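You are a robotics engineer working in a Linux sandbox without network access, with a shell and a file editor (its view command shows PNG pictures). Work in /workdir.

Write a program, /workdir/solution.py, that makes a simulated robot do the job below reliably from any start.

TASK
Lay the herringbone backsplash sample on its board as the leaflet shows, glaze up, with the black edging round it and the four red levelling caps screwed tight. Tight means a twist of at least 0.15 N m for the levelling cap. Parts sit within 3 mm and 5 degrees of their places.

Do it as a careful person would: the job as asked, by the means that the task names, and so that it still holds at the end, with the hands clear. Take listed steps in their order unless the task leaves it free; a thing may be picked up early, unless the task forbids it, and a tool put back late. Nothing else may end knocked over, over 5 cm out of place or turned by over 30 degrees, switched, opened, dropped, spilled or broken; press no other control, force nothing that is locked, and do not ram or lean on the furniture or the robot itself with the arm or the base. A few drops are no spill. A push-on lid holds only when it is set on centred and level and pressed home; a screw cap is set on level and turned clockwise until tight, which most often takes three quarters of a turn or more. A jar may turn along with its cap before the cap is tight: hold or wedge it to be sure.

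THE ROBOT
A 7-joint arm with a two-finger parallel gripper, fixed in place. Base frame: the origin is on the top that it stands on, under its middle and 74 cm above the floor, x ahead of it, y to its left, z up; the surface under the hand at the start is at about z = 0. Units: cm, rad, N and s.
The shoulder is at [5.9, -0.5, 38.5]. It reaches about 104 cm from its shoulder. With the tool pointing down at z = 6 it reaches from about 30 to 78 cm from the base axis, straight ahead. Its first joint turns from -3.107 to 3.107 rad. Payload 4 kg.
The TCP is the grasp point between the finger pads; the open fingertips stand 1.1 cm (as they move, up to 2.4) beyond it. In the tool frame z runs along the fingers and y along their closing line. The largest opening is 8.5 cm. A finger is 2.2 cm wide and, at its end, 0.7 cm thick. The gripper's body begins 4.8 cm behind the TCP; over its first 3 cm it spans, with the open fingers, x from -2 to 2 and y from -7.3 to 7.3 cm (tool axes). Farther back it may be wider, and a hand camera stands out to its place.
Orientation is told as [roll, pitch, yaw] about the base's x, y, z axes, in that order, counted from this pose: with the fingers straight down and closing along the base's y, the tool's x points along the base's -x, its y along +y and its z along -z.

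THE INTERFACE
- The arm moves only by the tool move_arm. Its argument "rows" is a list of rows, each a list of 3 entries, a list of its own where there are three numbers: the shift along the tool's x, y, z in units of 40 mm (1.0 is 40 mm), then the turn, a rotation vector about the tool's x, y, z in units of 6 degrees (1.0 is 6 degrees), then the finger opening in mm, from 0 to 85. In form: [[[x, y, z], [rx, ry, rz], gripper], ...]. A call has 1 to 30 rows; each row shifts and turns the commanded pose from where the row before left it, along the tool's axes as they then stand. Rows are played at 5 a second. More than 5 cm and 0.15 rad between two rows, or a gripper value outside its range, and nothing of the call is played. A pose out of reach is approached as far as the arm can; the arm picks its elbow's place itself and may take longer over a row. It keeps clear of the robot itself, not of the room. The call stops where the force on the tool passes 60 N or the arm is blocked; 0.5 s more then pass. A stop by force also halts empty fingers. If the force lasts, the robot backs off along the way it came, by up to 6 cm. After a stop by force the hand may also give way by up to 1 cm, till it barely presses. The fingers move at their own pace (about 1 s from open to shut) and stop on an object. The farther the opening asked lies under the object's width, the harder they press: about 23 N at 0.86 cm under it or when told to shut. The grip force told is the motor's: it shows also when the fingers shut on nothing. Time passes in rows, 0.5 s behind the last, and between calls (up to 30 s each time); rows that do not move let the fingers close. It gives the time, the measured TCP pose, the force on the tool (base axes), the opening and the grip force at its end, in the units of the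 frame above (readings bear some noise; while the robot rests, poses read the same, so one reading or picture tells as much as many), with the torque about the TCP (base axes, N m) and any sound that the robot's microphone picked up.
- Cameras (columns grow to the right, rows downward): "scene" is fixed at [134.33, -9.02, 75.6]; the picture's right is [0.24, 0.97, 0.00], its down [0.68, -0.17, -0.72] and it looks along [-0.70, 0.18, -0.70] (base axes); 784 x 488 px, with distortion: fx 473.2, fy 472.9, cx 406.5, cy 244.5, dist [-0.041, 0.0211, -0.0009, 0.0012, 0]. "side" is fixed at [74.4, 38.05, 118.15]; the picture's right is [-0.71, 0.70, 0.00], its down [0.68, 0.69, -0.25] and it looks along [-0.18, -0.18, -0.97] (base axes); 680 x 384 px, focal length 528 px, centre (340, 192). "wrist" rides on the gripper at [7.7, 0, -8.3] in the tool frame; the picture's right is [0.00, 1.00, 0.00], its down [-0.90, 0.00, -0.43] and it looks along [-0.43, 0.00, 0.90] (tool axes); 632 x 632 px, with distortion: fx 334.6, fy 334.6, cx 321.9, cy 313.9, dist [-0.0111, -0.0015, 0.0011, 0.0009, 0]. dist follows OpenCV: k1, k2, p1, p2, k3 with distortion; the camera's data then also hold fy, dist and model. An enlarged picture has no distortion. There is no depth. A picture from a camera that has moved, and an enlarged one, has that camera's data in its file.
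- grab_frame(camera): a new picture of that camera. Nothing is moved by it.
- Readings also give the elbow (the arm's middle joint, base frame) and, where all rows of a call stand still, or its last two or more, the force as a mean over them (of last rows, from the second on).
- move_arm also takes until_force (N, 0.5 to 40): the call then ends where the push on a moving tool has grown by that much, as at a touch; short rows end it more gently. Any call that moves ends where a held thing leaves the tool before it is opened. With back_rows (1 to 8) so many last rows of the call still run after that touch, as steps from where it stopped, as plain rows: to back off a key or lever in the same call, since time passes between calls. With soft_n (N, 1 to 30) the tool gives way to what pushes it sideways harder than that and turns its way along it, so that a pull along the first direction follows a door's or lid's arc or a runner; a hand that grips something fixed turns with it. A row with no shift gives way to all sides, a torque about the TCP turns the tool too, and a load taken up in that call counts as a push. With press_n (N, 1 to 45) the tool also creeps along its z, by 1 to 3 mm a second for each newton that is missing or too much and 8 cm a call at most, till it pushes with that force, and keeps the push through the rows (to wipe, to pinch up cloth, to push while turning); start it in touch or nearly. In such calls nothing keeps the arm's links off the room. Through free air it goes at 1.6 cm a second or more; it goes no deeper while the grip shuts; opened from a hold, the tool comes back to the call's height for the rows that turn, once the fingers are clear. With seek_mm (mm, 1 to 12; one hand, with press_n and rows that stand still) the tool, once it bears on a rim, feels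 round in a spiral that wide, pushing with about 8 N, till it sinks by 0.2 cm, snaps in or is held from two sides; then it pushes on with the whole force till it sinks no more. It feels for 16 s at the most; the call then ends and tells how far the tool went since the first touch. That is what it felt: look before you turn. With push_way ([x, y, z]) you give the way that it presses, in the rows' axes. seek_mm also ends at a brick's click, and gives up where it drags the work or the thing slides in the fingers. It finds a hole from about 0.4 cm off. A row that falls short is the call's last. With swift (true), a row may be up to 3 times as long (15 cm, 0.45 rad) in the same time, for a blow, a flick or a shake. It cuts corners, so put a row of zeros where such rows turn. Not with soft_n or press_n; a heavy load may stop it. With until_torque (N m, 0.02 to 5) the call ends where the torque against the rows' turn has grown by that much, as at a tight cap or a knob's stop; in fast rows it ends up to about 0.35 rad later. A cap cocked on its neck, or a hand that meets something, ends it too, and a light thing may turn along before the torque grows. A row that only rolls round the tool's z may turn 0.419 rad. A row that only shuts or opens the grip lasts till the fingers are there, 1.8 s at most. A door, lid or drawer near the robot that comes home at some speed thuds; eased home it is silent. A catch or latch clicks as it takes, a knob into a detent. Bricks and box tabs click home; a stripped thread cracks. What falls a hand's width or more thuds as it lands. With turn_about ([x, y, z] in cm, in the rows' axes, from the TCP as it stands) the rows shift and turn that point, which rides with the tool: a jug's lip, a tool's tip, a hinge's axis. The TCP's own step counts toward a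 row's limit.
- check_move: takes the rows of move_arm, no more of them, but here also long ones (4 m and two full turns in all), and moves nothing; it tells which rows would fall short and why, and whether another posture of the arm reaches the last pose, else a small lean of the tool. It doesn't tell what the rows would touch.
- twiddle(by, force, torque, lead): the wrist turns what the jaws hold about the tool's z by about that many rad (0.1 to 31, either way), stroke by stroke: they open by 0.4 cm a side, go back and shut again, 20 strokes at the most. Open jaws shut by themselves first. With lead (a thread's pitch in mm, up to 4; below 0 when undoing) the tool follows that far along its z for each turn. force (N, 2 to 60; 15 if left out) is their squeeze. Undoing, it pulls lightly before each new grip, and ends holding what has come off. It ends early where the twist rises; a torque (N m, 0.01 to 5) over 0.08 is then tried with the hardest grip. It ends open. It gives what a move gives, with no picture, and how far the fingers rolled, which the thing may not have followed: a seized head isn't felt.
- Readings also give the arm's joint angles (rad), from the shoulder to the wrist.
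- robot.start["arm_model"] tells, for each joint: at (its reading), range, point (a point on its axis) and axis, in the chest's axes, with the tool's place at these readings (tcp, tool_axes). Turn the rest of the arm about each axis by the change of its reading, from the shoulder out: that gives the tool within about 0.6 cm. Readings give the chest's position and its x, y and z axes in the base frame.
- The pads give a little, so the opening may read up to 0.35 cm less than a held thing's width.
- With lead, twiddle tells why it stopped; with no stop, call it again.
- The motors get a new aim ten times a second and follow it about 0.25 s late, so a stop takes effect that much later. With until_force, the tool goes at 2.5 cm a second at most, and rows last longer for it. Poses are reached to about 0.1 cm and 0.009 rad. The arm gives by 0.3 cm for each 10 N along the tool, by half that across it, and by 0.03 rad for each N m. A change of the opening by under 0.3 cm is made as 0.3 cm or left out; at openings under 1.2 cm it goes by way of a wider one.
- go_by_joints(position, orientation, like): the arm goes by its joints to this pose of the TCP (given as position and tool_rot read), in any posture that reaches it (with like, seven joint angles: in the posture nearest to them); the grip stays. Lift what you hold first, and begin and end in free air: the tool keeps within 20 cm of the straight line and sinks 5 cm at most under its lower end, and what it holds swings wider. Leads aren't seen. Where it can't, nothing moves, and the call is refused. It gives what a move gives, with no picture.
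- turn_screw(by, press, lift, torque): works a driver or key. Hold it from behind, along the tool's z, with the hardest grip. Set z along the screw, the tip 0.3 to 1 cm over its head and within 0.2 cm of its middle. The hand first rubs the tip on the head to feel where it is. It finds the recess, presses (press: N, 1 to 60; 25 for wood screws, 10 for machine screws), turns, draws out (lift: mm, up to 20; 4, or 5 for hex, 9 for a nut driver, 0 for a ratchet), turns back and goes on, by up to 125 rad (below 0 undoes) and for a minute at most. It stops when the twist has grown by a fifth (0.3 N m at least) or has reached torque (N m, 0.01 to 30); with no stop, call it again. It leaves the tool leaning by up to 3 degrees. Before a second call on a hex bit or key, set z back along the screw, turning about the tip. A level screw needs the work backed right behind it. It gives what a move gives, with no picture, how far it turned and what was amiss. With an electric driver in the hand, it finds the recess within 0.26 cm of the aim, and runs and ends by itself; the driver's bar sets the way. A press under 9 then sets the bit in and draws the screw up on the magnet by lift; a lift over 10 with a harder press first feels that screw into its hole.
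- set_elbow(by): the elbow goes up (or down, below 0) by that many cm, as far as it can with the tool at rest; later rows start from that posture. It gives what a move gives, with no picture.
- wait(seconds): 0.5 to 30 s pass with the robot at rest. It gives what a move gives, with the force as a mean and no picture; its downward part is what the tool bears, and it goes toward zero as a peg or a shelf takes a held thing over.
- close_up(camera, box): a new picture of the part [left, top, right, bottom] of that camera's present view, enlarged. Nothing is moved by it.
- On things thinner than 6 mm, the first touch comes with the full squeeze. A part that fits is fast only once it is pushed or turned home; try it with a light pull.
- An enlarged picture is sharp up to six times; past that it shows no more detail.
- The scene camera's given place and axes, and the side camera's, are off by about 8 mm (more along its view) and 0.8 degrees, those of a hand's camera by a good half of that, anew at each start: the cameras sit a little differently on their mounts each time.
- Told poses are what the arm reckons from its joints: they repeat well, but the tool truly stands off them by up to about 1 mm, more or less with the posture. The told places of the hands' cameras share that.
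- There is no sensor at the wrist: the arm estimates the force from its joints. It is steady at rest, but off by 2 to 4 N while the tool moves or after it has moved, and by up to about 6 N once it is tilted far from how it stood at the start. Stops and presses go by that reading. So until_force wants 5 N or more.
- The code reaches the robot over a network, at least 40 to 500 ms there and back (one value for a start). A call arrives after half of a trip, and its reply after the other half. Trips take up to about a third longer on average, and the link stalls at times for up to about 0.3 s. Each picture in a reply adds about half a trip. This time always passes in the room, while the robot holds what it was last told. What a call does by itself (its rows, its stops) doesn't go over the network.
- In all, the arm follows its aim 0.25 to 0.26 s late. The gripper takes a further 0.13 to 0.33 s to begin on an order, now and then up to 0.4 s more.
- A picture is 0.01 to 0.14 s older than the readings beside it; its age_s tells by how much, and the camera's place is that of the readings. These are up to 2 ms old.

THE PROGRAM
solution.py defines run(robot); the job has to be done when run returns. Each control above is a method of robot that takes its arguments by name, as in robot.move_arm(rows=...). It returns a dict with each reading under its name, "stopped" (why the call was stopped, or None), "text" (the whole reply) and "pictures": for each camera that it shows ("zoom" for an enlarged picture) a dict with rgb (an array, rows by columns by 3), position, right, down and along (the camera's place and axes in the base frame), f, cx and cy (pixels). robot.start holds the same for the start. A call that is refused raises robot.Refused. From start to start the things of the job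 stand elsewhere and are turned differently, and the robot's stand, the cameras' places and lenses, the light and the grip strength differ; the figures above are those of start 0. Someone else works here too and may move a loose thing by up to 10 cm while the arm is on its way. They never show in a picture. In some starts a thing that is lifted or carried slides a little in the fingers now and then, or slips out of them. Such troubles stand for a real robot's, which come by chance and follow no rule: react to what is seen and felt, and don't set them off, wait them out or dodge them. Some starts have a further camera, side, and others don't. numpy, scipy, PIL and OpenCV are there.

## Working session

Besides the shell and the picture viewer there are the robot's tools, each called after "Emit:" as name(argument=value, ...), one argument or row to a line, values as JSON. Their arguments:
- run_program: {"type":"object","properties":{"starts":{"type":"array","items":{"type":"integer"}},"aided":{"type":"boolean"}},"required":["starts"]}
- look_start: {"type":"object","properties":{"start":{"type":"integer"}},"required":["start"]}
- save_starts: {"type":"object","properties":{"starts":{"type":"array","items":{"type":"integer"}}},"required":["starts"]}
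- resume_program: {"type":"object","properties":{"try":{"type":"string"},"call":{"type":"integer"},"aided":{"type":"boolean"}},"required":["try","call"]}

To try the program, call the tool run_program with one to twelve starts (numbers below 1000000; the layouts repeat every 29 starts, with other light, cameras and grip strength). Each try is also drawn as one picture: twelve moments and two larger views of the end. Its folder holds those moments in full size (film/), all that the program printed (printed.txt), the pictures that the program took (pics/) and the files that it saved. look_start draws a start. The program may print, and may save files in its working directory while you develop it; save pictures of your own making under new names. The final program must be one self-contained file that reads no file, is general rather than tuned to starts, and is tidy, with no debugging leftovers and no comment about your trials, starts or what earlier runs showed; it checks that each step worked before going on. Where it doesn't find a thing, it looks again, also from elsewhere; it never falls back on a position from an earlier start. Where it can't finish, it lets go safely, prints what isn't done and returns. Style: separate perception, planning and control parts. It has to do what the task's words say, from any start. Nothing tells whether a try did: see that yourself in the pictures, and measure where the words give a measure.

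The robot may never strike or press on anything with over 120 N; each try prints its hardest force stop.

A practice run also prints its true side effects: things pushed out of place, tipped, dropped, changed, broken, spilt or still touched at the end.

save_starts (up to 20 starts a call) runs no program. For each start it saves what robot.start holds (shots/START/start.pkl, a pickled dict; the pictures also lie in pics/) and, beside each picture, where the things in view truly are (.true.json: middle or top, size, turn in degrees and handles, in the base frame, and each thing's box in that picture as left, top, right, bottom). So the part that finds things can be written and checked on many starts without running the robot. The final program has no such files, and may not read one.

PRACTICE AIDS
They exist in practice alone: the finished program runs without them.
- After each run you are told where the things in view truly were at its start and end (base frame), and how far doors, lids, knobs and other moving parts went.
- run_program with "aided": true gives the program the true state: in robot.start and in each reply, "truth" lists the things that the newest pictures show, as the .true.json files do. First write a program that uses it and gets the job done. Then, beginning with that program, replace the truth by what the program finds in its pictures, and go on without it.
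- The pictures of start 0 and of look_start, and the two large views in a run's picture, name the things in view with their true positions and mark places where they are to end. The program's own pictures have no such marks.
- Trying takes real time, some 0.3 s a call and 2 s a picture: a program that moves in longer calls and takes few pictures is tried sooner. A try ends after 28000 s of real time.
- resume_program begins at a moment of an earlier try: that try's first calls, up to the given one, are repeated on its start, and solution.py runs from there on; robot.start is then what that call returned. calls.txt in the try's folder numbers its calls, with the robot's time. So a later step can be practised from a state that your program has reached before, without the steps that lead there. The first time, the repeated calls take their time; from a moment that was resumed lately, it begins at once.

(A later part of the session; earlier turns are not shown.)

```bash
cd /workdir && sed -n 1,420p src/c_planning.py
```

```text
# ======================================================================================================
# Planning
# ======================================================================================================

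FINGERS_DOWN = np.diag([1.0, -1.0, -1.0])
CLEARANCE = 1.2  # kept between the arm and tall things
LEAST_CLEARANCE = 0.9  # where there is no other way; patches that may be mere marks on the table count as this
CLUTTER_HEIGHT = 13.0
SLIDING_OPENING = 1.6
RELEASE_HEIGHT = TILE_TOP + 0.08  # of the fingertips over the board: just above the tiles next door
GENTLE_PITCHES = (0.0, 0.1, -0.1)
STEEP_PITCHES = (0.0, 0.1, -0.1, 0.25, -0.25, 0.4, -0.4, 0.55, 0.7, 0.82)


def hand_axes(angles):
    """Tool axes for heading, pitch and roll. The camera is toward the heading; pitch points the fingers that way."""
    return Rotation.from_euler("ZYX", np.asarray(angles) * [1, -1, 1]).as_matrix() @ FINGERS_DOWN


def hand_pose(point, heading, pitch=0.0, roll=0.0):
    return Frame(hand_axes((heading, pitch, roll)), np.array(point, float))


def coordinates(pose):
    """x, y, z, heading, pitch and roll, with the heading counted so that it stays within the wrist's range."""
    heading, pitch, roll = Rotation.from_matrix(pose.axes @ FINGERS_DOWN).as_euler("ZYX")
    outward = np.arctan2(pose.origin[1], pose.origin[0])
    return np.array([*pose.origin, outward + wrap(heading - outward), -pitch, roll])


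def between(start, end, stride, turn):
    """Coordinates on the straight way between two others, no more than a stride and a turn apart."""
    change = end - start
    count = max(np.linalg.norm(change[:3]) / stride, np.linalg.norm(change[3:]) / turn, 1)
    return np.linspace(start, end, int(np.ceil(count)) + 1)


def raised(pose, by):
    return Frame(pose.axes, pose.origin + by * UP)


def finger_points(opening, behind=(0.0,)):
    """Points on the fingers' inner and outer faces in the tool's frame, that far behind their tips."""
    sides = np.outer((-1, 1), (opening / 2, opening / 2 + FINGER_THICKNESS)).ravel()
    return box_corners(np.linspace(-1, 1, 5) * FINGER_WIDTH / 2, sides, fingertip(opening) - np.array(behind))


def lowest_finger(pose, opening):
    return pose(finger_points(opening))[:, 2].min()


def hand_balls(opening):
    """Balls (x, y, z, radius) in the tool's frame that wrap the hand and the wrist."""
    half, tip = opening / 2, fingertip(opening)
    balls = [(0, 0, -9, 4.2), (0, 0, -13.5, 4.5), (0, 0, -18, 4.8), (0, 0, -22.5, 4.8), (0, 0, -27, 5.0),
             (-3.8, 0, -10, 2.0), (4.5, 0, -10, 2.5)]
    for side in (-1, 1):
        balls += [(0, side * (half + 0.3), tip - 1.0, 1.2), (0, side * (half + 0.6), tip - 3.0, 1.3),
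                  (0, side * (half + 1.2), tip - 5.0, 1.9), (0, side * (3.9 + half / 3), -6.5, 2.2),
                  (7.7, side * 0.9, -9.2, 2.5), (6.0, side * 2.6, -15.5, 2.6)]
    return np.array(balls)


def prism_distance(one, other):
    """The distance from a solid, given the signed distances from its section and from its extent."""
    return np.hypot(np.maximum(one, 0), np.maximum(other, 0)) + np.minimum(np.maximum(one, other), 0)


def leaflet_distance(leaflet, points):
    """The distance from the sheet, from the foot that it stands on and from the strut between them."""
    x, y, z = np.moveaxis(leaflet.local(points), -1, 0)
    out, up = x * np.cos(SHEET_LEAN) + z * np.sin(SHEET_LEAN), z * np.cos(SHEET_LEAN) - x * np.sin(SHEET_LEAN)
    sheet = prism_distance(np.abs(out) - 0.3, up - SHEET_HEIGHT - 0.2)
    foot = prism_distance(np.abs(x + STAND_DEPTH / 2) - STAND_DEPTH / 2, z - 0.3)
    strut = np.maximum.reduce([out, up - SHEET_HEIGHT, -x - STAND_DEPTH])
    return np.minimum(prism_distance(np.minimum(sheet, foot), np.abs(y) - SHEET_WIDTH / 2),
                      prism_distance(strut, np.abs(y) - 12))


class Linkage:
    """The arm as upper arm, forearm and hand, with the elbow up."""

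    def __init__(self, start):
        model = start["arm_model"]
        chest = Frame(np.array(start["chest axes"], float).T, np.array(start["chest position"], float))
        points, axes = chest([*model["point"], model["tcp"]]), np.array(model["axis"]) @ chest.axes.T
        self.shoulder = np.array([*points[0, :2], points[1, 2]])
        self.upper, self.fore, self.hand = (abs((points[i + 2] - points[i]) @ axes[i + 1]) for i in (1, 3, 5))
        self.most_bend = model["range"][3][1] - 0.08

    def solve(self, origins, fingers):
        """Azimuth, the upper arm's lean, the elbow's bend, and where the elbow and the wrist are."""
        wrist = origins - self.hand * fingers
        reach = wrist - self.shoulder
        span, azimuth = np.linalg.norm(reach, axis=1), np.arctan2(reach[:, 1], reach[:, 0])
        bend = np.arccos(np.clip((span ** 2 - self.upper ** 2 - self.fore ** 2) / (2 * self.upper * self.fore), -1, 1))
        lean = np.arccos(reach[:, 2] / span) - np.arctan2(self.fore * np.sin(bend),
                                                          self.upper + self.fore * np.cos(bend))
        upward = np.column_stack([np.sin(lean) * np.cos(azimuth), np.sin(lean) * np.sin(azimuth), np.cos(lean)])
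        return azimuth, lean, bend, self.shoulder + self.upper * upward, wrist

    def posture(self, pose):
        """Joint angles near to those for a pose that is upright or leans along its heading."""
        azimuth, lean, bend, _, _ = (value[0] for value in self.solve(pose.origin[None], pose.axes[None, :, 2]))
        fingers = np.arctan2(pose.axes[:, 2] @ direction(azimuth), pose.axes[2, 2]) % (2 * np.pi)
        turn = wrap(coordinates(pose)[3] - azimuth)
        return [float(angle) for angle in (azimuth, lean, 0, bend, 0, fingers - lean - bend, turn)]

    def links(self, rows, fingers):
        """Whether each row of coordinates is in easy reach, and points along the arm for it."""
        azimuth, _, bend, elbow, wrist = self.solve(rows[:, :3], fingers)
        wrist_bend = np.arccos(np.clip(((wrist - elbow) * fingers).sum(axis=1) / self.fore, -1, 1))
        easy = ((bend > 0.33) & (bend < self.most_bend) & (wrist_bend < 1.9)
                & (np.abs(rows[:, 3] - azimuth) < 2.45) & (np.abs(azimuth) < 1.8))
        points = [elbow + share * (wrist - elbow) for share in np.linspace(0, 1, 8)]
        points += [elbow + share * (self.shoulder - elbow) for share in np.linspace(0.1, 0.6, 6)]
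        return easy, np.stack(points, axis=1)


def top_of(part):
    return part.frame(part_corners(part.kind))[:, 2].max()


@dataclass
class Scene:
    """What is known of the work: `laid` holds the part that lies in each finished place."""
    board: Frame
    leaflet: Frame
    table: Table = None
    loose: list = field(default_factory=list)
    laid: dict = field(default_factory=dict)

    def move_board(self, board):
        change, self.board = board * self.board.inverse(), board
        for part in self.laid.values():
            part.frame = change * part.frame

    def wanted(self, kind):
        return sum(place.kind is kind and place not in self.laid for place in PLACES)

    def lacking(self):
        """The shapes of which fewer parts are known for sure than are wanted."""
        sure = [part.kind for part in self.loose if part.score and not part.failures]
        return sorted({place.kind.shape for place in PLACES if sure.count(place.kind) < self.wanted(place.kind)})

    def low_distance(self, points, but=None):
        """The distance from the board with its rim, spacers and studs, and from the parts."""
        z, outside = points[..., 2], board_distance(self.board, points)
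        gaps = [prism_distance(outside, z - BED), prism_distance(np.maximum(outside, -outside - RIM_WIDTH), z - RIM_TOP)]
        for middles, radius, top in ((STUDS, STUD_RADIUS, STUD_TOP), (SPACERS[:, :2], SPACER_RADIUS, RIM_TOP)):
            nearest = np.linalg.norm(self.board.local(points)[..., None, :2] - middles, axis=-1).min(axis=-1)
            gaps.append(prism_distance(nearest - radius, z - top))
        gaps += [prism_distance(part_distance(part, points), z - top_of(part))
                 for part in (*self.loose, *self.laid.values()) if part is not but]
        return np.min(gaps, axis=0)

    def travel_height(self):
        """How high the underside of a carried part has to be."""
        return max([STUD_TOP, *map(top_of, (*self.loose, *self.laid.values()))]) + 0.9


@dataclass
class Move:
    """A part is to be carried to `goal`; or slid there along `track`, or by `nudges`, with the fingers on its top."""
    part: Part
    hold: Frame  # the tool in the part's frame
    opening: float
    goal: Frame
    cost: float
    place: Place = None
    track: list = None
    nudges: list = None

    @property
    def first_pose(self):
        return self.part.frame * self.hold


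def holds(kind, pitches, astray=False):
    """(cost, the tool in the part's frame) for the ways of gripping a part across its width.

    A part that has gone astray may have to be taken farther from its middle, or with a smaller bite.
    """
    offsets = (0,) if kind is CAP else (0, -0.7, 0.7) if kind.length == kind.width else (0, -1, 1, -2.1, 2.1)
    if astray and kind is not CAP:
        offsets += (-0.3 * kind.length, 0.3 * kind.length)
    leans = [(pitch, 0.0) for pitch in pitches]
    if kind.shape == "edging":
        leans += [(0.0, roll) for roll in (-0.08, 0.08, -0.16, 0.16)]
    lifts = (0, 0.2, 0.4) if astray else (0,)
    for turn, offset, (pitch, roll), lift in itertools.product(kind.turns, offsets, leans, lifts):
        pose = hand_pose(direction(turn) * (offset + np.sin(pitch) * FINGER_WIDTH / 2), turn, pitch, roll)
        pose = pose.nudged([0, 0, -fingertip(kind.grip_width), 0, 0, 0])
        height = kind.grip_height - min(abs(pitch), 0.1) * 1.2 + lift
        yield 1.5 * abs(offset) + 40 * abs(pitch) + 60 * abs(roll) + 20 * lift, raised(
            pose, height - lowest_finger(pose, kind.grip_width))


def righting_holds(lean):
    """(cost, hold) for gripping a cap's body from the side of its top, when its axis leans toward its x."""
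    for slant, (heading, sign) in itertools.product((0.0, 0.2, 0.4, 0.6, 0.8), ((np.pi, -1), (0.0, 1))):
        across = np.clip(lean - slant, 0, QUARTER)  # between the fingers and the cap's axis
        tip = np.array([0.5 * np.sin(across), 0, 0.8 + np.sin(across) * FINGER_WIDTH / 2])
        if sign * slant < 0.65:
            yield 5 * abs(slant - 0.6), hand_pose(tip, heading, sign * across).nudged(
                [0, 0, -fingertip(CAP.grip_width), 0, 0, 0])


def pressing_pose(point, heading, pitch, opening):
    """The tool with the lowest edge of its fingertips on a point."""
    edge = [-np.sign(pitch) * FINGER_WIDTH / 2, 0, fingertip(opening)]
    return hand_pose(point - hand_axes((heading, pitch, 0)) @ edge, heading, pitch)


def squared(hold):
    """The hold once the closing pads have rolled the part square to them."""
    return hold.nudged([0, 0, fingertip(0), -coordinates(hold)[5], 0, 0]).nudged([0, 0, -fingertip(0), 0, 0, 0])


def landing_lean(part, hold):
    """How a shifted part is set down: level, or for a cap held from the side so that it falls onto its flange."""
    lean = min(max(np.arccos(-hold.axes[2, 2]) - 0.6, 0), 0.55) if part.kind is CAP and part.frame.lean > 0 else 0
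    return Frame.level(0, 0, np.sin(lean) * CAP.width / 2).nudged([0, 0, 0, 0, lean, 0])


def release_pose(move, hold):
    """Where the tool lets go of a part that it holds in that way."""
    pose = move.goal * hold
    if move.place is None or move.part.kind is CAP:
        return pose
    return raised(pose, max(RELEASE_HEIGHT - lowest_finger(pose, move.part.kind.grip_width), 0))


def away_from_studs(place):
    """The direction, in the board's frame, that takes a part off the studs beside its place, not under it."""
    frame, push = Frame.level(place.x, place.y, 0, place.angle), np.zeros(3)
    half = np.array([place.kind.length, place.kind.width, 0]) / 2
    for stud in frame.local(np.column_stack([STUDS, np.zeros(4)])):
        gap = np.clip(stud, -half, half) - stud
        if 0 < np.linalg.norm(gap) < 0.6:
            push += frame.axes @ gap / np.linalg.norm(gap)
    return np.clip(push, -1, 1)


def away_from_rim(place):
    """The direction, in the board's frame, from the rim's square edge toward the spacers' slopes."""
    corners = Frame.level(place.x - RIM_MIDDLE[0], place.y - RIM_MIDDLE[1], 0, place.angle)(part_corners(place.kind))
    near = np.abs(corners[:, :2]) > RIM_INSIDE - 0.2
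    return np.array([*-np.sign((np.sign(corners[:, :2]) * near).sum(axis=0)), 0])


def towards(board, frame):
    """The direction across a part that points to the middle of the board."""
    return frame.axes[:, 1] * np.sign(frame.local(board.origin)[1])


def tile_nudges(frame, target):
    """Small steps that take a tile from where it lies to its cell, and then once round it."""
    turn = min((wrap(target.angle + QUARTER * count - frame.angle) for count in range(4)), key=abs)
    start, end = np.array([*frame.origin[:2], frame.angle]), np.array([*target.origin[:2], frame.angle + turn])
    count = max(np.linalg.norm(end[:2] - start[:2]) / 0.4, abs(turn) / 0.06)
    way = [Frame.level(x, y, 0, angle) for x, y, angle in np.linspace(start, end, int(count) + 2)]
    ring = ((0.2, 0.2), (-0.2, 0.2), (-0.2, -0.2), (0.2, -0.2), (0, 0))
    way += [way[-1] * Frame.level(x, y) for x, y in ring]
    return [after * before.inverse() for before, after in zip(way, way[1:])]


def edging_nudges(onward, inward):
    """Small steps that take an edging off the rim and then, in a zigzag, along its slot."""
    steps = [0.2 * inward] + [0.35 * onward + 0.25 * sign * inward for sign in (0, -1, 1, -1, 1, 0, 0, 0)]
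    return [Frame.level(*step) for step in steps]


class Planner:
    """Chooses grips, ways and viewpoints that the arm can reach without touching anything."""

    def __init__(self, linkage, scene):
        self.linkage, self.scene = linkage, scene

    def clearance(self, rows, opening, load=None):
        """How far the arm and a held (kind, frame in the tool's) stay from tall things; -9 out of reach."""
        rows = np.atleast_2d(rows)
        axes, balls = hand_axes(rows[:, 3:]), hand_balls(opening)
        if load:
            kind, frame = load
            stretch, radius = (kind.length - kind.width) / 2, 0.6 * kind.width
            middles = frame([(x, 0, kind.height / 2) for x in np.linspace(-stretch, stretch, 15)])
            balls = np.vstack([balls, np.column_stack([middles, np.full(15, radius)])])
        easy, links = self.linkage.links(rows, axes[:, :, 2])
        centres = rows[:, None, :3] + np.einsum("nij,bj->nbi", axes, balls[:, :3])
        gaps = [leaflet_distance(self.scene.leaflet, centres) - balls[:, 3],
                leaflet_distance(self.scene.leaflet, links) - 5.5,
                np.linalg.norm(centres[..., :2] - self.linkage.shoulder[:2], axis=-1) - 7.5 - balls[:, 3]]
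        if self.scene.table:
            clutter = prism_distance(self.scene.table.clutter_distance(centres), centres[..., 2] - CLUTTER_HEIGHT)
            gaps.append(np.maximum(clutter - balls[:, 3] + CLEARANCE, LEAST_CLEARANCE + 0.01))
        return np.where(easy, np.concatenate(gaps, axis=1).min(axis=1), -9.0)

    def strain(self, poses, opening, lift=6.0):
        """What it costs to work at each pose and to rise from it; infinite where that can't be done."""
        rows = np.array([coordinates(pose) for pose in poses])
        gap = np.minimum(self.clearance(rows, opening), self.clearance(rows + [0, 0, lift, 0, 0, 0], opening))
        twist = np.abs(rows[:, 3] - np.arctan2(rows[:, 1], rows[:, 0]))
        cost = twist + 6 * np.maximum(twist - 1.7, 0) + np.maximum(4 - gap, 0) + 25 * (gap < CLEARANCE)
        return np.where(gap >= LEAST_CLEARANCE, cost, np.inf)

    def body_is_clear(self, pose, part, opening):
        """Whether the hand behind its fingers stays off the table, the board and the other parts."""
        body = hand_balls(opening)
        body = body[body[:, 2] < -2]
        centres = pose(body[:, :3])
        return (np.minimum(self.scene.low_distance(centres, part), centres[:, 2]) - body[:, 3]).min() > 0.2

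    def finger_room(self, pose, part):
        """The room beside the fingers as they hold the part; none if the hand's body meets something low."""
        if not self.body_is_clear(pose, part, part.kind.grip_width):
            return 0.0
        for room in (1.4, 1.0, 0.7, 0.5):
            fingers = np.vstack([finger_points(part.kind.grip_width + 2 * out, (0, 0.8, 1.6, 2.4, 3.2))
                                 for out in (0, room / 2, room)])
            if self.scene.low_distance(pose(fingers), part).min() > 0:
                return room
        return 0.0

    def grips(self, part, pitches):
        """(cost, hold, opening) for the grips that suit the part where it lies, the best first."""
        toppled = part.kind is CAP and part.frame.lean > 0
        costs, ways = zip(*(righting_holds(part.frame.lean) if toppled else holds(part.kind, pitches, part.astray)))
        costs = costs + 5 * part.failures * np.random.default_rng(part.failures).random(len(costs))
        costs += self.strain([part.frame * hold for hold in ways], part.kind.grip_width + 1.4)
        for index in np.argsort(costs)[:np.isfinite(costs).sum()]:
            room = self.finger_room(part.frame * ways[index], part)
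            if room:
                yield costs[index] + 3 * (1.4 - room), ways[index], part.kind.grip_width + room

    def laying(self, part, place):
        """The best move that takes the part straight to its place, or None."""
        scene, moves = self.scene, []
        if part.kind is CAP and part.frame.lean > 0:
            return None
        bias = 0.04 * away_from_studs(place) + 0.1 * away_from_rim(place)
        target = place_frame(scene.board * Frame.level(*bias), place)
        studs = scene.board(np.column_stack([STUDS, np.zeros(4)]))
        pitches = (0.0,) if part.kind is CAP else GENTLE_PITCHES
        for cost, hold, opening in itertools.islice(self.grips(part, pitches), 24):
            options = [Move(part, hold, opening, target * Frame.level(0, 0, 0, turn), cost, place)
                       for turn in part.kind.turns]
            poses = [release_pose(move, squared(hold)) for move in options]
            for move, pose, strain in zip(options, poses, self.strain(poses, WIDEST if part.kind is CAP else opening)):
                fingers = pose(finger_points(part.kind.grip_width + 0.4))
                if np.isfinite(strain) and np.linalg.norm((fingers[:, None] - studs)[..., :2], axis=-1).min() > 0.85:
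                    moves.append(replace(move, cost=cost + strain))
        return min(moves, key=lambda move: move.cost, default=None)

    def is_handy(self, part, frame):
        """Whether the part could be gripped from straight above, with reach to spare, if it lay there."""
        if not 27 < np.linalg.norm((frame.origin - self.linkage.shoulder)[:2]) < 70.5:
            return False
        poses = [frame * hold for cost, hold in holds(part.kind, (0.0,)) if cost == 0]
        strains = self.strain(poses, WIDEST)
        return any(strain < 4 and self.finger_room(pose, part) >= 1.0 for pose, strain in zip(poses, strains))

    def obstacles(self, part, margin):
        """A lookup of what lies at points round the part: one bit for each loose part, the top bit for the rest."""
        scene, scale, half = self.scene, 4, 200
        steps = np.arange(-half, half + 1) / scale
        points = box_corners(steps, steps, (0,)).reshape(len(steps), -1, 3) + part.frame.origin * [1, 1, 0]
        fixed = np.minimum.reduce([board_distance(scene.board, points), leaflet_distance(scene.leaflet, points) - 0.7,
                                   scene.table.room(points)])
        bits = (fixed < margin).astype(np.int64) << 62
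        for index, other in enumerate(scene.loose[:62]):
            if other is not part:
                bits |= (part_distance(other, points) < margin).astype(np.int64) << index

        def lookup(places):
            """For x, y and angle of the part along the last axis, the bits of all that it would touch."""
            x, y = np.meshgrid(np.linspace(-0.5, 0.5, int(part.kind.length / 1.3) + 2) * part.kind.length,
                               np.linspace(-0.5, 0.5, 4) * part.kind.width)
            spots = (places[..., :1] + 1j * places[..., 1:2] - complex(*part.frame.origin[:2])
                     + (x + 1j * y).ravel() * np.exp(1j * places[..., 2:])) * scale
            rows, columns = (np.clip(np.rint(v).astype(int) + half, 0, 2 * half) for v in (spots.real, spots.imag))
            return np.bitwise_or.reduce(bits[rows, columns], axis=-1)
        return lookup

    def places_round(self, part, radius, spacing, turns):
        """x, y and angle for the part at places within easy reach, and what it costs to bring it there."""
        steps = np.arange(-radius, radius + 0.1, spacing)
        change = box_corners(steps, steps, turns)
        places = change + [*part.frame.origin[:2], part.frame.angle]
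        span = np.linalg.norm(places[:, :2] - self.linkage.shoulder[:2], axis=1)
        cost = np.hypot(change[:, 0], change[:, 1]) + 8 * np.abs(change[:, 2])
        order = [i for i in np.argsort(cost) if 27 < span[i] < 70.5]
        return places[order], cost[order]

    def slides(self, part):
        """(move, the parts in its way) for straight slides that make a tile handy, those least hindered first."""
        ends, costs = self.places_round(part, 33, 1.5, np.radians([0, -15, 15, -30, 30, -50, 50, -70, 70]))
        start, lookup = np.array([*part.frame.origin[:2], part.frame.angle]), self.obstacles(part, 0.4)
        met = self.obstacles(part, 1.5)(ends)
        for share in np.linspace(0.06, 1, 16):
            met |= lookup(start + share * (ends - start))
        costs = costs + [np.inf if bits >> 62 else 100 * bin(bits).count("1") for bits in met]
        for index in np.argsort(costs)[:min(np.isfinite(costs).sum(), 300)]:
            blockers = [other for bit, other in enumerate(self.scene.loose[:62]) if met[index] >> bit & 1]
            others = [other for other in self.scene.loose if other not in blockers]
            unhindered = Planner(self.linkage, replace(self.scene, loose=others))
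            goal = Frame.level(*ends[index, :2], 0, ends[index, 2])
            track = unhindered.is_handy(part, goal) and unhindered.track(part, goal)
            if track:
                hold = part.frame.inverse() * track[0]
                yield Move(part, hold, SLIDING_OPENING, goal, 20 + costs[index], track=track), blockers

    def track(self, part, goal):
        """Poses for fingers that press on a tile, if need be near its end, and take it to the goal; or None."""
        turn, stretch = wrap(goal.angle - part.frame.angle), (part.kind.length - part.kind.width) / 2
        outward = np.arctan2(part.frame.origin[1], part.frame.origin[0] - self.linkage.shoulder[0])
        near_end = -np.sign(part.frame.axes[:, 0] @ direction(outward)) * (stretch + 0.8)
        pitches = np.array([*STEEP_PITCHES[3:], 0.95])
        for along, swing in itertools.product((0, near_end), (0, -0.25, 0.25, -0.5, 0.5, -0.8, 0.8, -1.3, 1.3)):
            ends = np.array([[*frame([along, 0, part.kind.height]), outward + swing + turned]
```

```bash
cd /workdir && sed -n 420,561p src/c_planning.py; cat src/d_control.py
```

```text
            ends = np.array([[*frame([along, 0, part.kind.height]), outward + swing + turned]
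                             for frame, turned in ((part.frame, 0), (goal, turn))])
            usable = [pitches[np.isfinite(self.strain([pressing_pose(end[:3], end[3], pitch, SLIDING_OPENING)
                                                       for pitch in pitches], SLIDING_OPENING, 4))] for end in ends]
            pairs = sorted((pair for pair in itertools.product(*usable) if pair[0] * pair[1] > 0),
                           key=lambda pair: abs(pair[0]) + 2 * abs(pair[0] - pair[1]))
            for pair in pairs[:4]:
                poses = [pressing_pose(row[:3], *row[3:], SLIDING_OPENING)
                         for row in np.linspace(*np.column_stack([ends, pair]), 13)]
                if (np.isfinite(self.strain(poses, SLIDING_OPENING, 4).max())
                        and all(self.body_is_clear(pose, part, SLIDING_OPENING) for pose in poses)):
                    return poses
        return None

    def shifting(self, part, keep_clear=None):
        """A move that sets the part down on a free spot where it is handy, or None."""
        grips = list(itertools.islice(self.grips(part, STEEP_PITCHES), 4))
        if not grips:
            return None
        spots, costs = self.places_round(part, 42, 2.0, np.radians(np.arange(-90, 91, 30)))
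        free = self.obstacles(part, 2.0)(spots) == 0
        leans = [landing_lean(part, hold) for _, hold, _ in grips]
        for spot, cost in zip(spots[free], costs[free]):
            level = Frame.level(*spot[:2], 0, spot[2])
            if keep_clear is not None and part_distance(Part(part.kind, level), keep_clear).min() < 7:
                continue
            strains = self.strain([level * lean * hold for lean, (_, hold, _) in zip(leans, grips)], WIDEST)
            for lean, (effort, hold, opening), strain in zip(leans, grips, strains):
                if strain < 25 and self.finger_room(level * lean * hold, part) >= 1.0 and self.is_handy(part, level):
                    return Move(part, hold, opening, level * lean, 50 + effort + cost)
        return None

    def fetching(self, part, depth=2):
        """A move that brings a part nearer to being handy: of that part, or of one in its way; or None."""
        slidable = part.kind.shape == "tile" and not part.astray
        slide, blockers = next(self.slides(part), (None, ())) if slidable else (None, ())
        if slide and not blockers:
            return slide
        move = self.shifting(part)
        if move or not depth:
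            return move
        way = np.linspace(part.frame.origin, slide.goal.origin, 12) if slide else part.frame.origin[None]
        beside = [p for p in self.scene.loose
                  if p is not part and part_distance(p, part.frame(part_corners(part.kind))).min() < 3]
        for other in sorted(blockers or beside, key=lambda p: np.linalg.norm(p.frame.origin)):
            move = self.shifting(other, way) or self.fetching(other, depth - 1)
            if move:
                return replace(move, cost=move.cost + 100)
        return None

    def nudging(self, part, place):
        """A move for a tile that has just missed its cell, or None."""
        target = place_frame(self.scene.board, place)
        miss = target.inverse() * part.frame
        if (part.kind.shape == "tile" and np.linalg.norm(miss.origin[:2]) < 2.0 and miss.origin[2] < 1.3
                and np.abs(wrap(miss.angle + part.kind.turns)).min() < 0.3):
            return Move(part, None, 0.0, target, 0.0, place, nudges=tile_nudges(part.frame, target))
        return None

    def next_move(self, place):
        """The next thing to do so that a part comes to the place, or None. Strays are dealt with first."""
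        movable = [part for part in self.scene.loose if part.failures < 4]
        strays = [part for part in movable if part.astray]
        for parts in (strays, movable):
            suited = [part for part in parts if part.kind is place.kind]
            for plan, chosen in ((lambda part: self.nudging(part, place), suited),
                                 (lambda part: self.laying(part, place), suited),
                                 (self.fetching, strays if parts is strays else suited)):
                moves = [move for move in map(plan, chosen) if move]
                if moves:
                    return min(moves, key=lambda move: move.cost + 15 * (move.part.failures + (not move.part.score)))
        return None

    def touching(self, point, angle, opening, near):
        """A pose, as like `near` as may be, with the fingertips on a point and square to that angle; or None."""
        options = box_corners(angle + QUARTER * np.arange(4), (0, 0.1, -0.1, 0.25), (0,))[:, :2]
        poses = [pressing_pose(point, heading, pitch, opening) for heading, pitch in options]
        costs = 8 * np.abs(wrap(options[:, 0] - coordinates(near)[3])) + 150 * np.abs(options[:, 1])
        costs += self.strain(poses, opening)
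        return poses[np.argmin(costs)] if np.isfinite(costs).any() else None

    def viewpoint(self, point, distance, near, mount):
        """A pose, as like `near` as may be, from which the wrist camera sees the point above the fingers."""
        heading, pitch = coordinates(near)[3:5]
        options = box_corners((0, -0.5, 0.5, -1, 1, -1.6, 1.6, -2.4, 2.4), (0, 0.2, -0.2, 0.45, -0.45, 0.7),
                              (1, 1.4, 2))
        poses, costs = [], []
        for (turn, lean, stretch), rise in itertools.product(options, (0.14, 0.4)):
            pose = hand_pose(np.zeros(3), heading + turn, np.clip(pitch + lean, -0.45, 0.85))
            sight = mount(distance * stretch * np.array([0, -np.sin(rise), np.cos(rise)]))
            poses.append(Frame(pose.axes, point - pose(sight)))
            costs.append(6 * abs(turn) + 8 * abs(lean) + 8 * (stretch - 1) + 4 * rise)
        costs = costs + self.strain(poses, WIDEST, 0)
        for index in np.argsort(costs)[:np.isfinite(costs).sum()]:
            line = np.linspace(poses[index](mount.origin), point, 30)[:-3]
            if (lowest_finger(poses[index], 0) > self.scene.travel_height()
                    and leaflet_distance(self.scene.leaflet, line).min() > 2):
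                return poses[index]
        return None

    def route(self, start, goal, opening, load=None):
        """Poses to pass on a free way to the goal, as low and as short as may be; or None."""
        first, last = coordinates(start), coordinates(goal)
        roomy = min(CLEARANCE, *self.clearance([first, last], opening, load))
        for needed, count in ((roomy, 600), (roomy, 2000), (min(roomy, LEAST_CLEARANCE), 2000)):
            def is_free(a, b):
                return self.clearance(between(a, b, 1.5, 0.1), opening, load).min() > needed - 0.05

            if is_free(first, last):
                return [goal]
            stops = self.roadmap_way(first, last, count, needed, opening, load)
            way, at = [], 0
            while stops and at < len(stops) - 1:
                at = max(i for i in range(at + 1, len(stops)) if i == at + 1 or is_free(stops[at], stops[i]))
                way.append(hand_pose(stops[at][:3], *stops[at][3:]))
            if way:
                return way
        return None

    def roadmap_way(self, first, last, count, needed, opening, load):
        """The shortest free chain through coordinates that are strewn round the straight way; or None."""
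        random = np.random.default_rng(count)
        shares = np.clip(random.uniform(-0.2, 1.2, (count, 2)), 0, 1)
        nodes = first + shares[:, [0, 0, 0, 1, 0, 0]] * (last - first)
        nodes[:, :2] += random.normal(size=(count, 2)) * random.choice([3, 8, 16], (count, 1))
        nodes[:, 3] += random.normal(size=count) * random.choice([0, 0.6], count)
        leans = random.choice([0, 0, 0, 0.25, -0.25], count)
        nodes[:, 4] += leans
        nodes[:, 2] += random.choice([0, 0, 0, 0, 9, 19, 29], count) + np.abs(leans) * (load[0].length if load else 4)
        nodes = np.vstack([first, last, nodes[self.clearance(nodes, opening, load) > needed]])
        scaled = nodes * [1, 1, 1, 10, 20, 20]
        lengths, near = (found[:, 1:] for found in cKDTree(scaled).query(scaled, min(13, len(nodes))))
        rows = np.linspace(nodes[:, None], nodes[near], 10)[1:-1].reshape(-1, 6)
        gaps = np.concatenate([self.clearance(chunk, opening, load) for chunk in np.array_split(rows, 8)])
        one, slot = np.nonzero(gaps.reshape(8, *near.shape).min(axis=0) > needed - 0.05)
        heights = nodes[one, 2] + nodes[near[one, slot], 2]
        costs = lengths[one, slot] * (heights if load else 1) + 1e-6
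        graph = csr_matrix((costs, (one, near[one, slot])), shape=(len(nodes),) * 2)
        onward, chain = dijkstra(graph, directed=False, indices=1, return_predecessors=True)[1], [0]
        while chain[-1] not in (1, -9999):
            chain.append(onward[chain[-1]])
        return list(nodes[chain]) if chain[-1] == 1 else None
# ======================================================================================================
# Control
# ======================================================================================================

TOUCH = 6.0
PRESS = 7.0
PROOF_TWIST = CAP_TIGHT + 0.05
FINAL_TWIST = 3 * CAP_TIGHT


class Hindered(Exception):
    """A step did not go as planned; the message tells how."""


class Arm:
    """The robot's arm, hand and cameras.

    Rows count from the commanded pose, so `aim` keeps track of it. Each wrist picture sets it afresh,
    which makes the moves that follow relative to what that picture shows.
    """
    UNTURNED = np.diag([-1.0, 1.0, -1.0])

    def __init__(self, robot):
        self.robot, self.reading = robot, robot.start
        self.opening = WIDEST
        self.camera_error = np.zeros(6)
        self.mount, self.offset, self._mountings = None, np.zeros(3), []
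        self._learn_mount(View(robot.start["pictures"]["wrist"]))
        self.aim = self.pose

    @property
    def pose(self):
        axes = Rotation.from_euler("xyz", self.reading["tool_rot"]).as_matrix() @ self.UNTURNED
        return Frame(axes, self.reading["position"] + self.offset)

    @property
    def width(self):
        return self.reading["gripper_width"]

    @property
    def wrist_is_flipped(self):
        """Whether the wrist is straight or bent the other way round, as a steep grip can leave it."""
        angles = self.reading["joint angles"]
        return angles[5] < 0.1 or abs(angles[4]) > 1.6

    def _do(self, control, **arguments):
        try:
            reply = getattr(self.robot, control)(**arguments)
        except self.robot.Refused as refusal:
            raise Hindered(f"{control} was refused: {refusal}") from None
        if "position" in reply:
            self.reading = reply
        return reply

    def _learn_mount(self, view):
        """The told camera's place on the tool, and the offset between the told places of the two."""
        self._mountings.append((self.pose.axes, view.told.axes, view.told.origin - self.reading["position"]))
        tools, cameras, shifts = (np.array(column) for column in zip(*self._mountings))
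        matrix = np.vstack([np.hstack([tool, np.eye(3)[:, :2]]) for tool in tools] + [0.3 * np.eye(5)[3:]])
        solution = np.linalg.lstsq(matrix, np.append(shifts, [0, 0]), rcond=None)[0]
        turn = Rotation.from_matrix(tools.transpose(0, 2, 1) @ cameras).mean()
        self.mount, self.offset = Frame(turn.as_matrix(), solution[:3]), np.append(solution[3:], 0)

    def look(self):
        """A wrist picture with the hand masked out."""
        view = View(self._do("grab_frame", camera="wrist")["pictures"]["wrist"])
        self._learn_mount(view)
        view.camera = view.told.nudged(self.camera_error)
        self.aim = view.tool = view.told * self.mount.inverse()
        return view.without(*map(view.tool, hand_solids(self.width)))

    def look_from_room(self):
        return View(self._do("grab_frame", camera="scene")["pictures"]["scene"])

    def _play(self, poses, stride, turn, **options):
        """Goes through the poses on straight ways. Gives the reason if it was stopped."""
        stops = [coordinates(pose) for pose in (self.aim, *poses)]
        way = np.vstack([stops[0], *(between(a, b, stride, turn)[1:] for a, b in zip(stops, stops[1:]))])
        frames = [hand_pose(row[:3], *row[3:]) for row in way]
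        steps = [before.inverse() * after for before, after in zip(frames, frames[1:])]
        rows = [[(step.origin / 4).tolist(), (Rotation.from_matrix(step.axes).as_rotvec() / np.radians(6)).tolist(),
                 self.opening * 10] for step in steps]
        for first in range(0, len(rows), 30):
            stopped = self._do("move_arm", rows=rows[first:first + 30], **options)["stopped"]
            if stopped:
                self.aim = self.pose
                return stopped
        self.aim = poses[-1]
        return None

    def move(self, *poses, stride=4.0):
        """Moves through free air."""
        stopped = self._play(poses, stride, 0.13)
        miss = self.aim.inverse() * self.pose
        distance, turn = np.linalg.norm(miss.origin), Rotation.from_matrix(miss.axes).magnitude()
        if distance > 0.25 or turn > 0.03:
            self.aim = self.pose
        if stopped or distance > 1.8 or turn > 0.1:
            raise Hindered(f"a move was stopped: {stopped or 'it fell short'}")

    def feel(self, *poses, stride=0.5):
        """Moves slowly and stops at a touch. Tells whether there was one."""
        return self._play(poses, stride, 0.05, until_force=TOUCH) is not None

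    def drag(self, *poses, stride=0.8):
        """Moves while pressing downward on what the fingertips touch."""
        stopped = self._play(poses, stride, 0.04, press_n=PRESS, push_way=(-UP @ self.aim.axes).tolist())
        self.aim = self.pose
        if stopped:
            raise Hindered(f"a slide was stopped: {stopped}")

    def seek(self):
        """Feels round for the spot where the held part sinks."""
        self._do("move_arm", rows=[[[0, 0, 0], [0, 0, 0], self.opening * 10]] * 3, press_n=PRESS + 1, seek_mm=6)
        self.aim = self.pose

    def swing(self, pose, posture):
        """Goes to a pose by the joints, so that the arm takes up that posture."""
        turn = Rotation.from_matrix(pose.axes @ self.UNTURNED).as_euler("xyz")
        stopped = self._do("go_by_joints", position=(pose.origin - self.offset).tolist(), orientation=turn.tolist(),
                           like=posture)["stopped"]
        self.aim = self.pose
        if stopped:
            raise Hindered(f"a move was stopped: {stopped}")

    def raise_elbow(self):
        if abs(self.reading["joint angles"][2]) > 0.4:
            self._do("set_elbow", by=20)
            self.aim = self.pose

    def set_fingers(self, opening):
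        if abs(opening - self.opening) > 0.05:
            self.opening = float(np.clip(opening, 0, WIDEST))
            self._do("move_arm", rows=[[[0, 0, 0], [0, 0, 0], self.opening * 10]])

    def grip(self, kind):
        self.set_fingers(kind.grip_width - 1.5)

    def holds(self, kind):
        return -0.45 < self.width - kind.grip_width < 0.3

    def twist(self, angle, torque):
        """Turns the cap between the fingers, clockwise if the angle is above 0, and lets go.

        Gives how far the fingers turned before the twist rose to the torque, or None if it never did.
        """
        reply = self._do("twiddle", by=angle, torque=torque, lead=float(np.copysign(CAP_LEAD_MM, angle)))
        self.aim, self.opening = self.pose, self.width
        return abs(reply["fingers rolled"]) if "rose" in (reply["stopped"] or "") else None

    def screw_tight(self):
        """Runs the cap down, gives it a last firm turn, and tells whether it then stands the proof twist."""
        for _ in range(5):
            if self.twist(4 * np.pi, PROOF_TWIST) is not None:
                self.twist(0.8, FINAL_TWIST)
                turned = self.twist(1.0, PROOF_TWIST)
                if turned is not None and turned < 0.5:
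                    return True
        return False
```

```bash
cd /workdir && cat src/e_job.py
```

```text
# ======================================================================================================
# The job
# ======================================================================================================

SURVEY_HEIGHT = 42.0
SURVEY = ((-65, 38, 0.2), (-40, 50, 0.5), (-20, 38, 0.2), (0, 50, 0.5), (15, 38, 0.2), (35, 50, 0.5),
          (50, 38, 0.2), (65, 50, 0.5), (75, 38, 0.2))  # azimuth in degrees, radius, pitch
OVERVIEW_DISTANCE = 30.0
ATTEMPTS = 24  # for one place; a look and a move count one each
SEATED = (-0.3, 0.18)  # how far the top of a part that sits in its place may be felt below or above its height


class Job:
    """Does the leaflet's steps: for each part it looks, plans, acts and checks."""

    def __init__(self, robot):
        self.arm, self.linkage = Arm(robot), Linkage(robot.start)
        self.scene = self.planner = None
        self.load = None  # the kind of the part in the hand, and its frame in the tool's
        self.rim_error = None  # from the board's frame to the one that its rim gives in the overview

    # ---------------------------------------------------------------------------------- getting about

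    def lift(self):
        """Goes straight up till the fingers, and what they hold, are above all parts."""
        arm = self.arm
        lowest = min(lowest_finger(arm.aim, 0), lowest_finger(arm.aim, arm.width))
        if self.load:
            kind, frame = self.load
            lowest = (arm.aim * frame)(part_corners(kind))[:, 2].min()
        missing = self.scene.travel_height() - lowest
        if missing > 0.3:
            arm.move(raised(arm.aim, missing), stride=1.2)

    def travel(self, goal):
        self.lift()
        way = self.planner.route(self.arm.aim, goal, self.arm.width, self.load)
        if way is None:
            raise Hindered("no free way was found")
        self.arm.move(*way, stride=3.0 if self.load else 4.5)

    def high_pose(self, azimuth, radius, pitch):
        """A pose above all things, with the hand leaning outward."""
        point = self.linkage.shoulder * [1, 1, 0] + radius * direction(azimuth) + SURVEY_HEIGHT * UP
        return hand_pose(point, azimuth, pitch)

    def unflip_wrist(self):
        x, y, _, heading, pitch, _ = coordinates(self.arm.aim)
        azimuth = np.arctan2(y, x)
        pose = self.high_pose(np.clip(azimuth, -1.2, 1.2), 50, 0.5)
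        self.travel(hand_pose(pose.origin, heading - azimuth + np.clip(azimuth, -1.2, 1.2), min(pitch, 0.5)))
        self.arm.swing(pose, self.linkage.posture(pose))

    def look(self):
        return self.arm.look().without(stand_corners(self.scene.leaflet))

    def look_at(self, point, distance, near):
        pose = self.planner.viewpoint(point, distance, near, self.arm.mount)
        if pose is None:
            raise Hindered("no viewpoint was found")
        if self.arm.wrist_is_flipped and not self.load:
            self.unflip_wrist()
        self.travel(pose)
        self.arm.raise_elbow()
        if self.load:
            return self.without_load(self.look())
        self.arm.set_fingers(WIDEST)
        return self.look()

    def look_at_part(self, part, near, stretch=1.0):
        return self.look_at(part.frame(UP * part.kind.height), stretch * max(20, 1.2 * part.kind.length), near)

    def look_at_board(self, distance=OVERVIEW_DISTANCE, turn=0.0):
        middle = self.scene.board([*RIM_MIDDLE, 0])
        return self.look_at(middle, distance, hand_pose(middle, np.arctan2(middle[1], middle[0]) + turn))

    def without_load(self, view):
        kind, frame = self.load
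        return view.without((view.tool * frame)(part_corners(kind, 0.5)))

    # ---------------------------------------------------------------------------------- finding things

    def sweep(self, shift=0.0):
        """Wrist views from high up, near and far in turn, all round the arm's front."""
        arm, views = self.arm, []
        poses = [self.high_pose(np.radians(degrees - shift), radius, pitch) for degrees, radius, pitch in SURVEY]
        if self.scene is None:
            arm.move(raised(arm.aim, SURVEY_HEIGHT - arm.aim.origin[2]))
        for pose in poses[::-1] if arm.aim.origin[1] > 0 else poses:
            try:
                if self.scene:
                    self.travel(pose)
                    arm.set_fingers(WIDEST)
                else:
                    arm.swing(pose, self.linkage.posture(pose))
            except Hindered:
                continue
            views.append(arm.look())
        return views

    def survey(self):
        """Finds the board and the leaflet, calibrates the wrist camera on the board, and finds the parts."""
        views = []
        for shift in (0, 8, 16):
            views += self.sweep(shift)
            room = self.arm.look_from_room()
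            board = find_board(views) or find_board([room])
            leaflet = board and find_leaflet([*views, room], board)
            if leaflet:
                break
        else:
            raise Hindered("the board and its leaflet were not found")
        self.scene = Scene(board, leaflet)
        self.planner = Planner(self.linkage, self.scene)
        self.calibrate(views)
        self.scene.leaflet = find_leaflet(views, self.scene.board) or leaflet
        self.take_stock(views)

    def calibrate(self, far_views):
        arm, scene = self.arm, self.scene
        for more in (0, 3, 6):
            views = [self.look_at_board(distance + more, turn) for distance, turn in ((19, -1.3), (24, 1.3))]
            views.append(self.look_at_board())
            scene.board = find_board(views[2:]) or scene.board
            error, board, agreeing = calibrate(views + far_views, scene.board)
            if agreeing < 60:
                error, board, agreeing = calibrate(views, scene.board)
            if agreeing >= 35:
                arm.camera_error, scene.board = error, board
                for view in views + far_views:
                    view.camera = view.told.nudged(error)
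                self.rim_error = board.inverse() * fit_board(views[2], board, 0.2).frame
                return
        raise Hindered("the spacers on the board could not be made out")

    def take_stock(self, views):
        scene = self.scene
        views = [view.without(stand_corners(scene.leaflet)) for view in views]
        found = sorted(find_parts(views, scene.board), key=lambda part: -part.score)
        scene.loose = [part for index, part in enumerate(found)
                       if sum(other.kind is part.kind for other in found[:index]) < scene.wanted(part.kind)
                       or part.score > 1.7]
        scene.table = Table(views, scene.board, scene.leaflet, scene.loose)

    def follow_board(self):
        """Measures the board anew, as it may have been shifted. Gives the view of it."""
        scene = self.scene
        for stretch in (1.0, 1.6, 1.0, 2.0, 1.0):
            view = self.look_at_board(stretch * OVERVIEW_DISTANCE)
            fit = fit_board(view, scene.board, 0.5)
            if fit.support > 0.7 and stretch == 1:
                scene.move_board(fit_board(view, fit.frame, 0.2).frame * self.rim_error.inverse())
                return view
            scene.move_board(find_board([view], scene.board) or scene.board)
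        raise Hindered("the board was lost from sight")

    def measure(self, part, near):
        """Measures a loose part from close by, and its neighbours. Tells whether it was found."""
        if part.astray:
            return self.trace(part, near)
        part.score, (_, _, _, heading, pitch, _) = 0.0, coordinates(near)
        for stretch, turn in ((1.0, 0), (1.2, 1.0), (1.8, -0.5)):
            self.update(self.look_at_part(part, hand_pose(near.origin, heading + turn, pitch), stretch))
            if part.score or part not in self.scene.loose:
                return part in self.scene.loose
        self.scene.loose.remove(part)
        return False

    def update(self, view):
        """Brings the parts on the table in line with a view."""
        scene = self.scene
        for part in [part for part in scene.loose if not part.astray]:
            fit = fit_resting(view, part.kind, part.frame, 1.0)
            fit = fit_resting(view, part.kind, fit.frame, 0.2)
            if fit.sighted > 0.75 and fit.support > 0.55:
                part.frame, part.score = fit.frame, fit.support
                if part.kind.colour == "white" and tile_colour(view, part.kind, part.frame) == "green":
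                    part.kind = GREEN if part.kind is WHITE else GREEN_HALF
            elif fit.sighted > 0.9:
                part.score = 0.0
        for part in find_parts([view], scene.board, scene.lacking()):
            there = [known for known in scene.loose if overlaps(part, known)]
            if not any(known.score for known in there):
                scene.loose = [known for known in scene.loose if known not in there] + [part]

    def trace(self, part, near):
        """Looks from two sides for a part that has gone astray. Tells whether it was found."""
        scene, heading = self.scene, coordinates(near)[3]
        known = [other for other in (*scene.loose, *scene.laid.values()) if other is not part]
        for stretch, turns in ((1.2, (0, 1.2)), (1.6, (-1.2, 0.6))):
            views = [self.look_at_part(part, hand_pose(near.origin, heading + turn), stretch) for turn in turns]
            frame = find_stray(views, part.kind, part.frame.origin, known)
            if frame:
                part.frame = settled(part.kind, frame)
                if part.frame.origin[2] == 0:
                    part.astray = False
                    self.update(views[-1])
                return part in scene.loose
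        scene.loose.remove(part)
        return False

    # ------------------------------------------------------------------------------------ moving parts

    def slide(self, move):
        """Drags a tile over the table with the fingertips on its glaze."""
        arm, first = self.arm, move.track[0]
        self.travel(raised(first, self.scene.travel_height() - move.part.kind.height))
        arm.set_fingers(move.opening)
        if not arm.feel(raised(first, -1.5)) or abs(arm.pose.origin[2] - first.origin[2]) > 0.6:
            raise Hindered("the fingers did not come down on the tile")
        sag = arm.aim.origin[2] - first.origin[2]
        move.part.frame = move.goal
        arm.drag(*(raised(pose, sag) for pose in move.track[1:]))

    def pick(self, move):
        arm, kind, pose = self.arm, move.part.kind, move.first_pose
        self.travel(raised(pose, self.scene.travel_height() - move.part.frame.origin[2]))
        arm.set_fingers(move.opening)
        arm.feel(pose)
        if arm.pose.origin[2] > pose.origin[2] + 0.2:
            raise Hindered("the fingers met something beside the part")
        arm.grip(kind)
        if not arm.holds(kind):
            arm.set_fingers(move.opening)
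            raise Hindered("the fingers did not close on the part")
        self.scene.loose.remove(move.part)
        self.load = kind, squared(move.hold).inverse()

    def carry(self, move):
        """Takes a part to its goal. If that fails, the part is put back, or noted where it fell."""
        self.pick(move)
        try:
            self.hover(move)
            self.set_down(move)
        except Hindered:
            self.put_back(move.part)
            raise
        part = Part(move.part.kind, move.goal, astray=move.part.astray and not move.place)
        if move.place:
            self.check(part, move.place)
        else:
            self.scene.loose.append(part)

    def over_goal(self, move, underside):
        """The tool's pose with the held part's underside that high over its goal, and a little off the studs."""
        pose = move.goal * self.load[1].inverse()
        dodge = self.scene.board.axes @ away_from_studs(move.place) if move.place else np.zeros(3)
        return Frame(pose.axes, pose.origin + 0.3 * dodge + (underside - move.goal.origin[2]) * UP)

    def hover(self, move):
        """Brings the part over its goal, and sees how it lies in the hand and whether the board is still there."""
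        scene, kind = self.scene, move.part.kind
        for looked_for_board in (False, True):
            self.travel(self.over_goal(move, scene.travel_height()))
            if not self.arm.holds(kind):
                raise Hindered("the part slipped out")
            if not move.place:
                return
            view = self.look()
            seen = fit_held(view, kind, view.tool * self.load[1])
            self.load = kind, view.tool.inverse() * seen if seen else self.load[1]
            if looked_for_board or board_is_at(self.without_load(view), scene.board):
                return
            goal_on_board = scene.board.inverse() * move.goal
            self.follow_board()
            move.goal = scene.board * goal_on_board

    def set_down(self, move):
        arm, kind = self.arm, move.part.kind
        pose = release_pose(move, self.load[1].inverse())
        arm.move(self.over_goal(move, self.scene.travel_height() - 0.3))
        if not move.place:
            arm.feel(raised(pose, 0.05))
        elif kind is CAP:
            arm.feel(pose, stride=0.25)
            if arm.holds(kind) and arm.pose.origin[2] > pose.origin[2] + 1.1:
                arm.seek()
        else:
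            arm.feel(self.over_goal(move, 3.5), raised(pose, 0.6), pose, stride=0.35)
        if not arm.holds(kind):
            raise Hindered("the part slipped out")
        if arm.pose.origin[2] > pose.origin[2] + (1.1 if kind is CAP else 0.7):
            raise Hindered("the part met something above its goal")
        self.load = None
        if move.place and kind is CAP:
            if not arm.screw_tight():
                raise Hindered("the cap did not come tight")
        else:
            arm.set_fingers(kind.grip_width + (1.4 if kind is CAP else 0.8))

    def put_back(self, part):
        """Sets a held part down where it came from, or else right here; it has to be looked for afterward."""
        arm = self.arm
        frame = self.load[1] if self.load else part.frame
        if self.load and arm.holds(part.kind):
            pose = part.frame * frame.inverse()
            try:
                self.travel(raised(pose, self.scene.travel_height() - part.frame.origin[2]))
            except Hindered:
                pass
            arm.feel(raised(arm.aim, pose.origin[2] - arm.aim.origin[2]))
        x, y, _ = (arm.pose * frame).origin if self.load else arm.pose.origin
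        self.load = None
        self.scene.loose.append(Part(part.kind, Frame.level(x, y, BED), astray=True))
        arm.set_fingers(max(arm.width, part.kind.grip_width) + 0.8)

    # ---------------------------------------------------------------------------------------- checking

    def touch(self, part, place, along=0.0):
        """Sets the fingertips on a part. Gives how far its top stands above where it should be."""
        arm, opening = self.arm, 2.4 if part.kind.shape == "tile" else 0.0
        top = place_frame(self.scene.board, place).origin[2] + part.kind.height
        point = part.frame([along * part.kind.length, 0, 0]) * [1, 1, 0] + top * UP
        pose = self.planner.touching(point, part.frame.angle, opening, arm.aim)
        if pose is None:
            raise Hindered("the part could not be touched")
        self.travel(raised(pose, max(self.scene.travel_height(), top + 1.5) - top))
        arm.set_fingers(opening)
        arm.feel(raised(pose, 1.0), raised(pose, -0.7), stride=0.3)
        return arm.pose.origin[2] - pose.origin[2]

    def check(self, part, place):
        """Feels whether a part sits in its place. An edging that rests on the rim is nudged into its slot."""
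        scene = self.scene
        scene.laid[place] = part
        try:
            for nudges_left in (2, 1, 0):
                spots = (-0.33, 0.33) if part.kind.shape == "edging" else (0.0,)
                rises = [self.touch(part, place, along) for along in spots]
                if SEATED[0] < min(rises) and max(rises) < SEATED[1]:
                    return
                if part.kind.shape != "edging" or min(rises) < SEATED[0] or max(rises) > 1.8 or not nudges_left:
                    raise Hindered("the part does not sit in its place")
                high = spots[int(np.argmax(rises))]
                steps = edging_nudges(-np.sign(high) * part.frame.axes[:, 0], towards(scene.board, part.frame))
                self.nudge(part, place, steps, high)
        except Hindered:
            scene.loose.append(replace(scene.laid.pop(place), astray=True))
            raise

    def nudge(self, part, place, steps, along=0.0):
        """Presses on a part and drags it step by step till it sinks into its place."""
        arm, rise = self.arm, self.touch(part, place, along)
        level = arm.pose.origin[2] - rise
        for step in steps if rise > SEATED[1] else ():
            arm.drag(step * arm.aim)
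            if arm.pose.origin[2] < level + SEATED[1]:
                break
        self.follow_board()

    def inspect(self):
        """Looks over the laid parts; one that is in doubt is looked at closely, and taken up again if it is amiss."""
        scene, view = self.scene, self.follow_board()
        for place, part in list(scene.laid.items()):
            if not is_in_place(view, part) and not is_in_place(self.look_at_part(part, self.arm.aim), part):
                try:
                    self.check(part, place)
                except Hindered:
                    continue

    # --------------------------------------------------------------------------------------- the steps

    def act(self, move):
        if move.track:
            self.slide(move)
        elif move.nudges:
            self.nudge(move.part, move.place, move.nudges)
            self.scene.loose.remove(move.part)
            self.check(Part(move.part.kind, place_frame(self.scene.board, move.place)), move.place)
        else:
            self.carry(move)

    def lay(self, place):
        """Brings a part to the place. Each part is measured right before it is moved."""
        scene, measured, trouble = self.scene, [], "no part was found for it"
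        for _ in range(ATTEMPTS):
            try:
                stray = next((part for part in scene.loose if part.astray and part not in measured), None)
                move = None if stray else self.planner.next_move(place)
                if stray:
                    measured += [stray] * self.measure(stray, self.arm.aim)
                elif move is None:
                    measured = []
                    self.take_stock(self.sweep())
                elif move.part not in measured:
                    measured += [move.part] * self.measure(move.part, move.first_pose)
                else:
                    measured = []
                    move.part.failures += 1
                    self.act(move)
                    move.part.failures = 0
            except Hindered as hindrance:
                trouble = str(hindrance)
            if place in scene.laid:
                return
        raise Hindered(f"{place}: {trouble}")

    def work(self):
        """Lays the parts step by step, and looks the board over after each step and after each cap."""
        stages = [*LEAFLET_STEPS[:-1], *((place,) for place in LEAFLET_STEPS[-1])]
        for count in range(1, len(stages) + 1):
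            due = list(itertools.chain(*stages[:count]))
            for _ in range(3):
                for place in due:
                    if place not in self.scene.laid:
                        self.lay(place)
                self.inspect()
                if all(place in self.scene.laid for place in due):
                    break
            else:
                raise Hindered("the parts did not stay in their places")

    def withdraw(self):
        """Takes the empty hand up and away from the work."""
        if self.scene:
            self.look_at_board()


def run(robot):
    job = Job(robot)
    for phase in (job.survey, job.work, job.withdraw):
        try:
            if job.scene or phase == job.survey:
                phase()
        except Hindered as hindrance:
            print(f"Stopped: {hindrance}")
    for place in PLACES:
        if not job.scene or place not in job.scene.laid:
            print(f"Not done: {place}")
```

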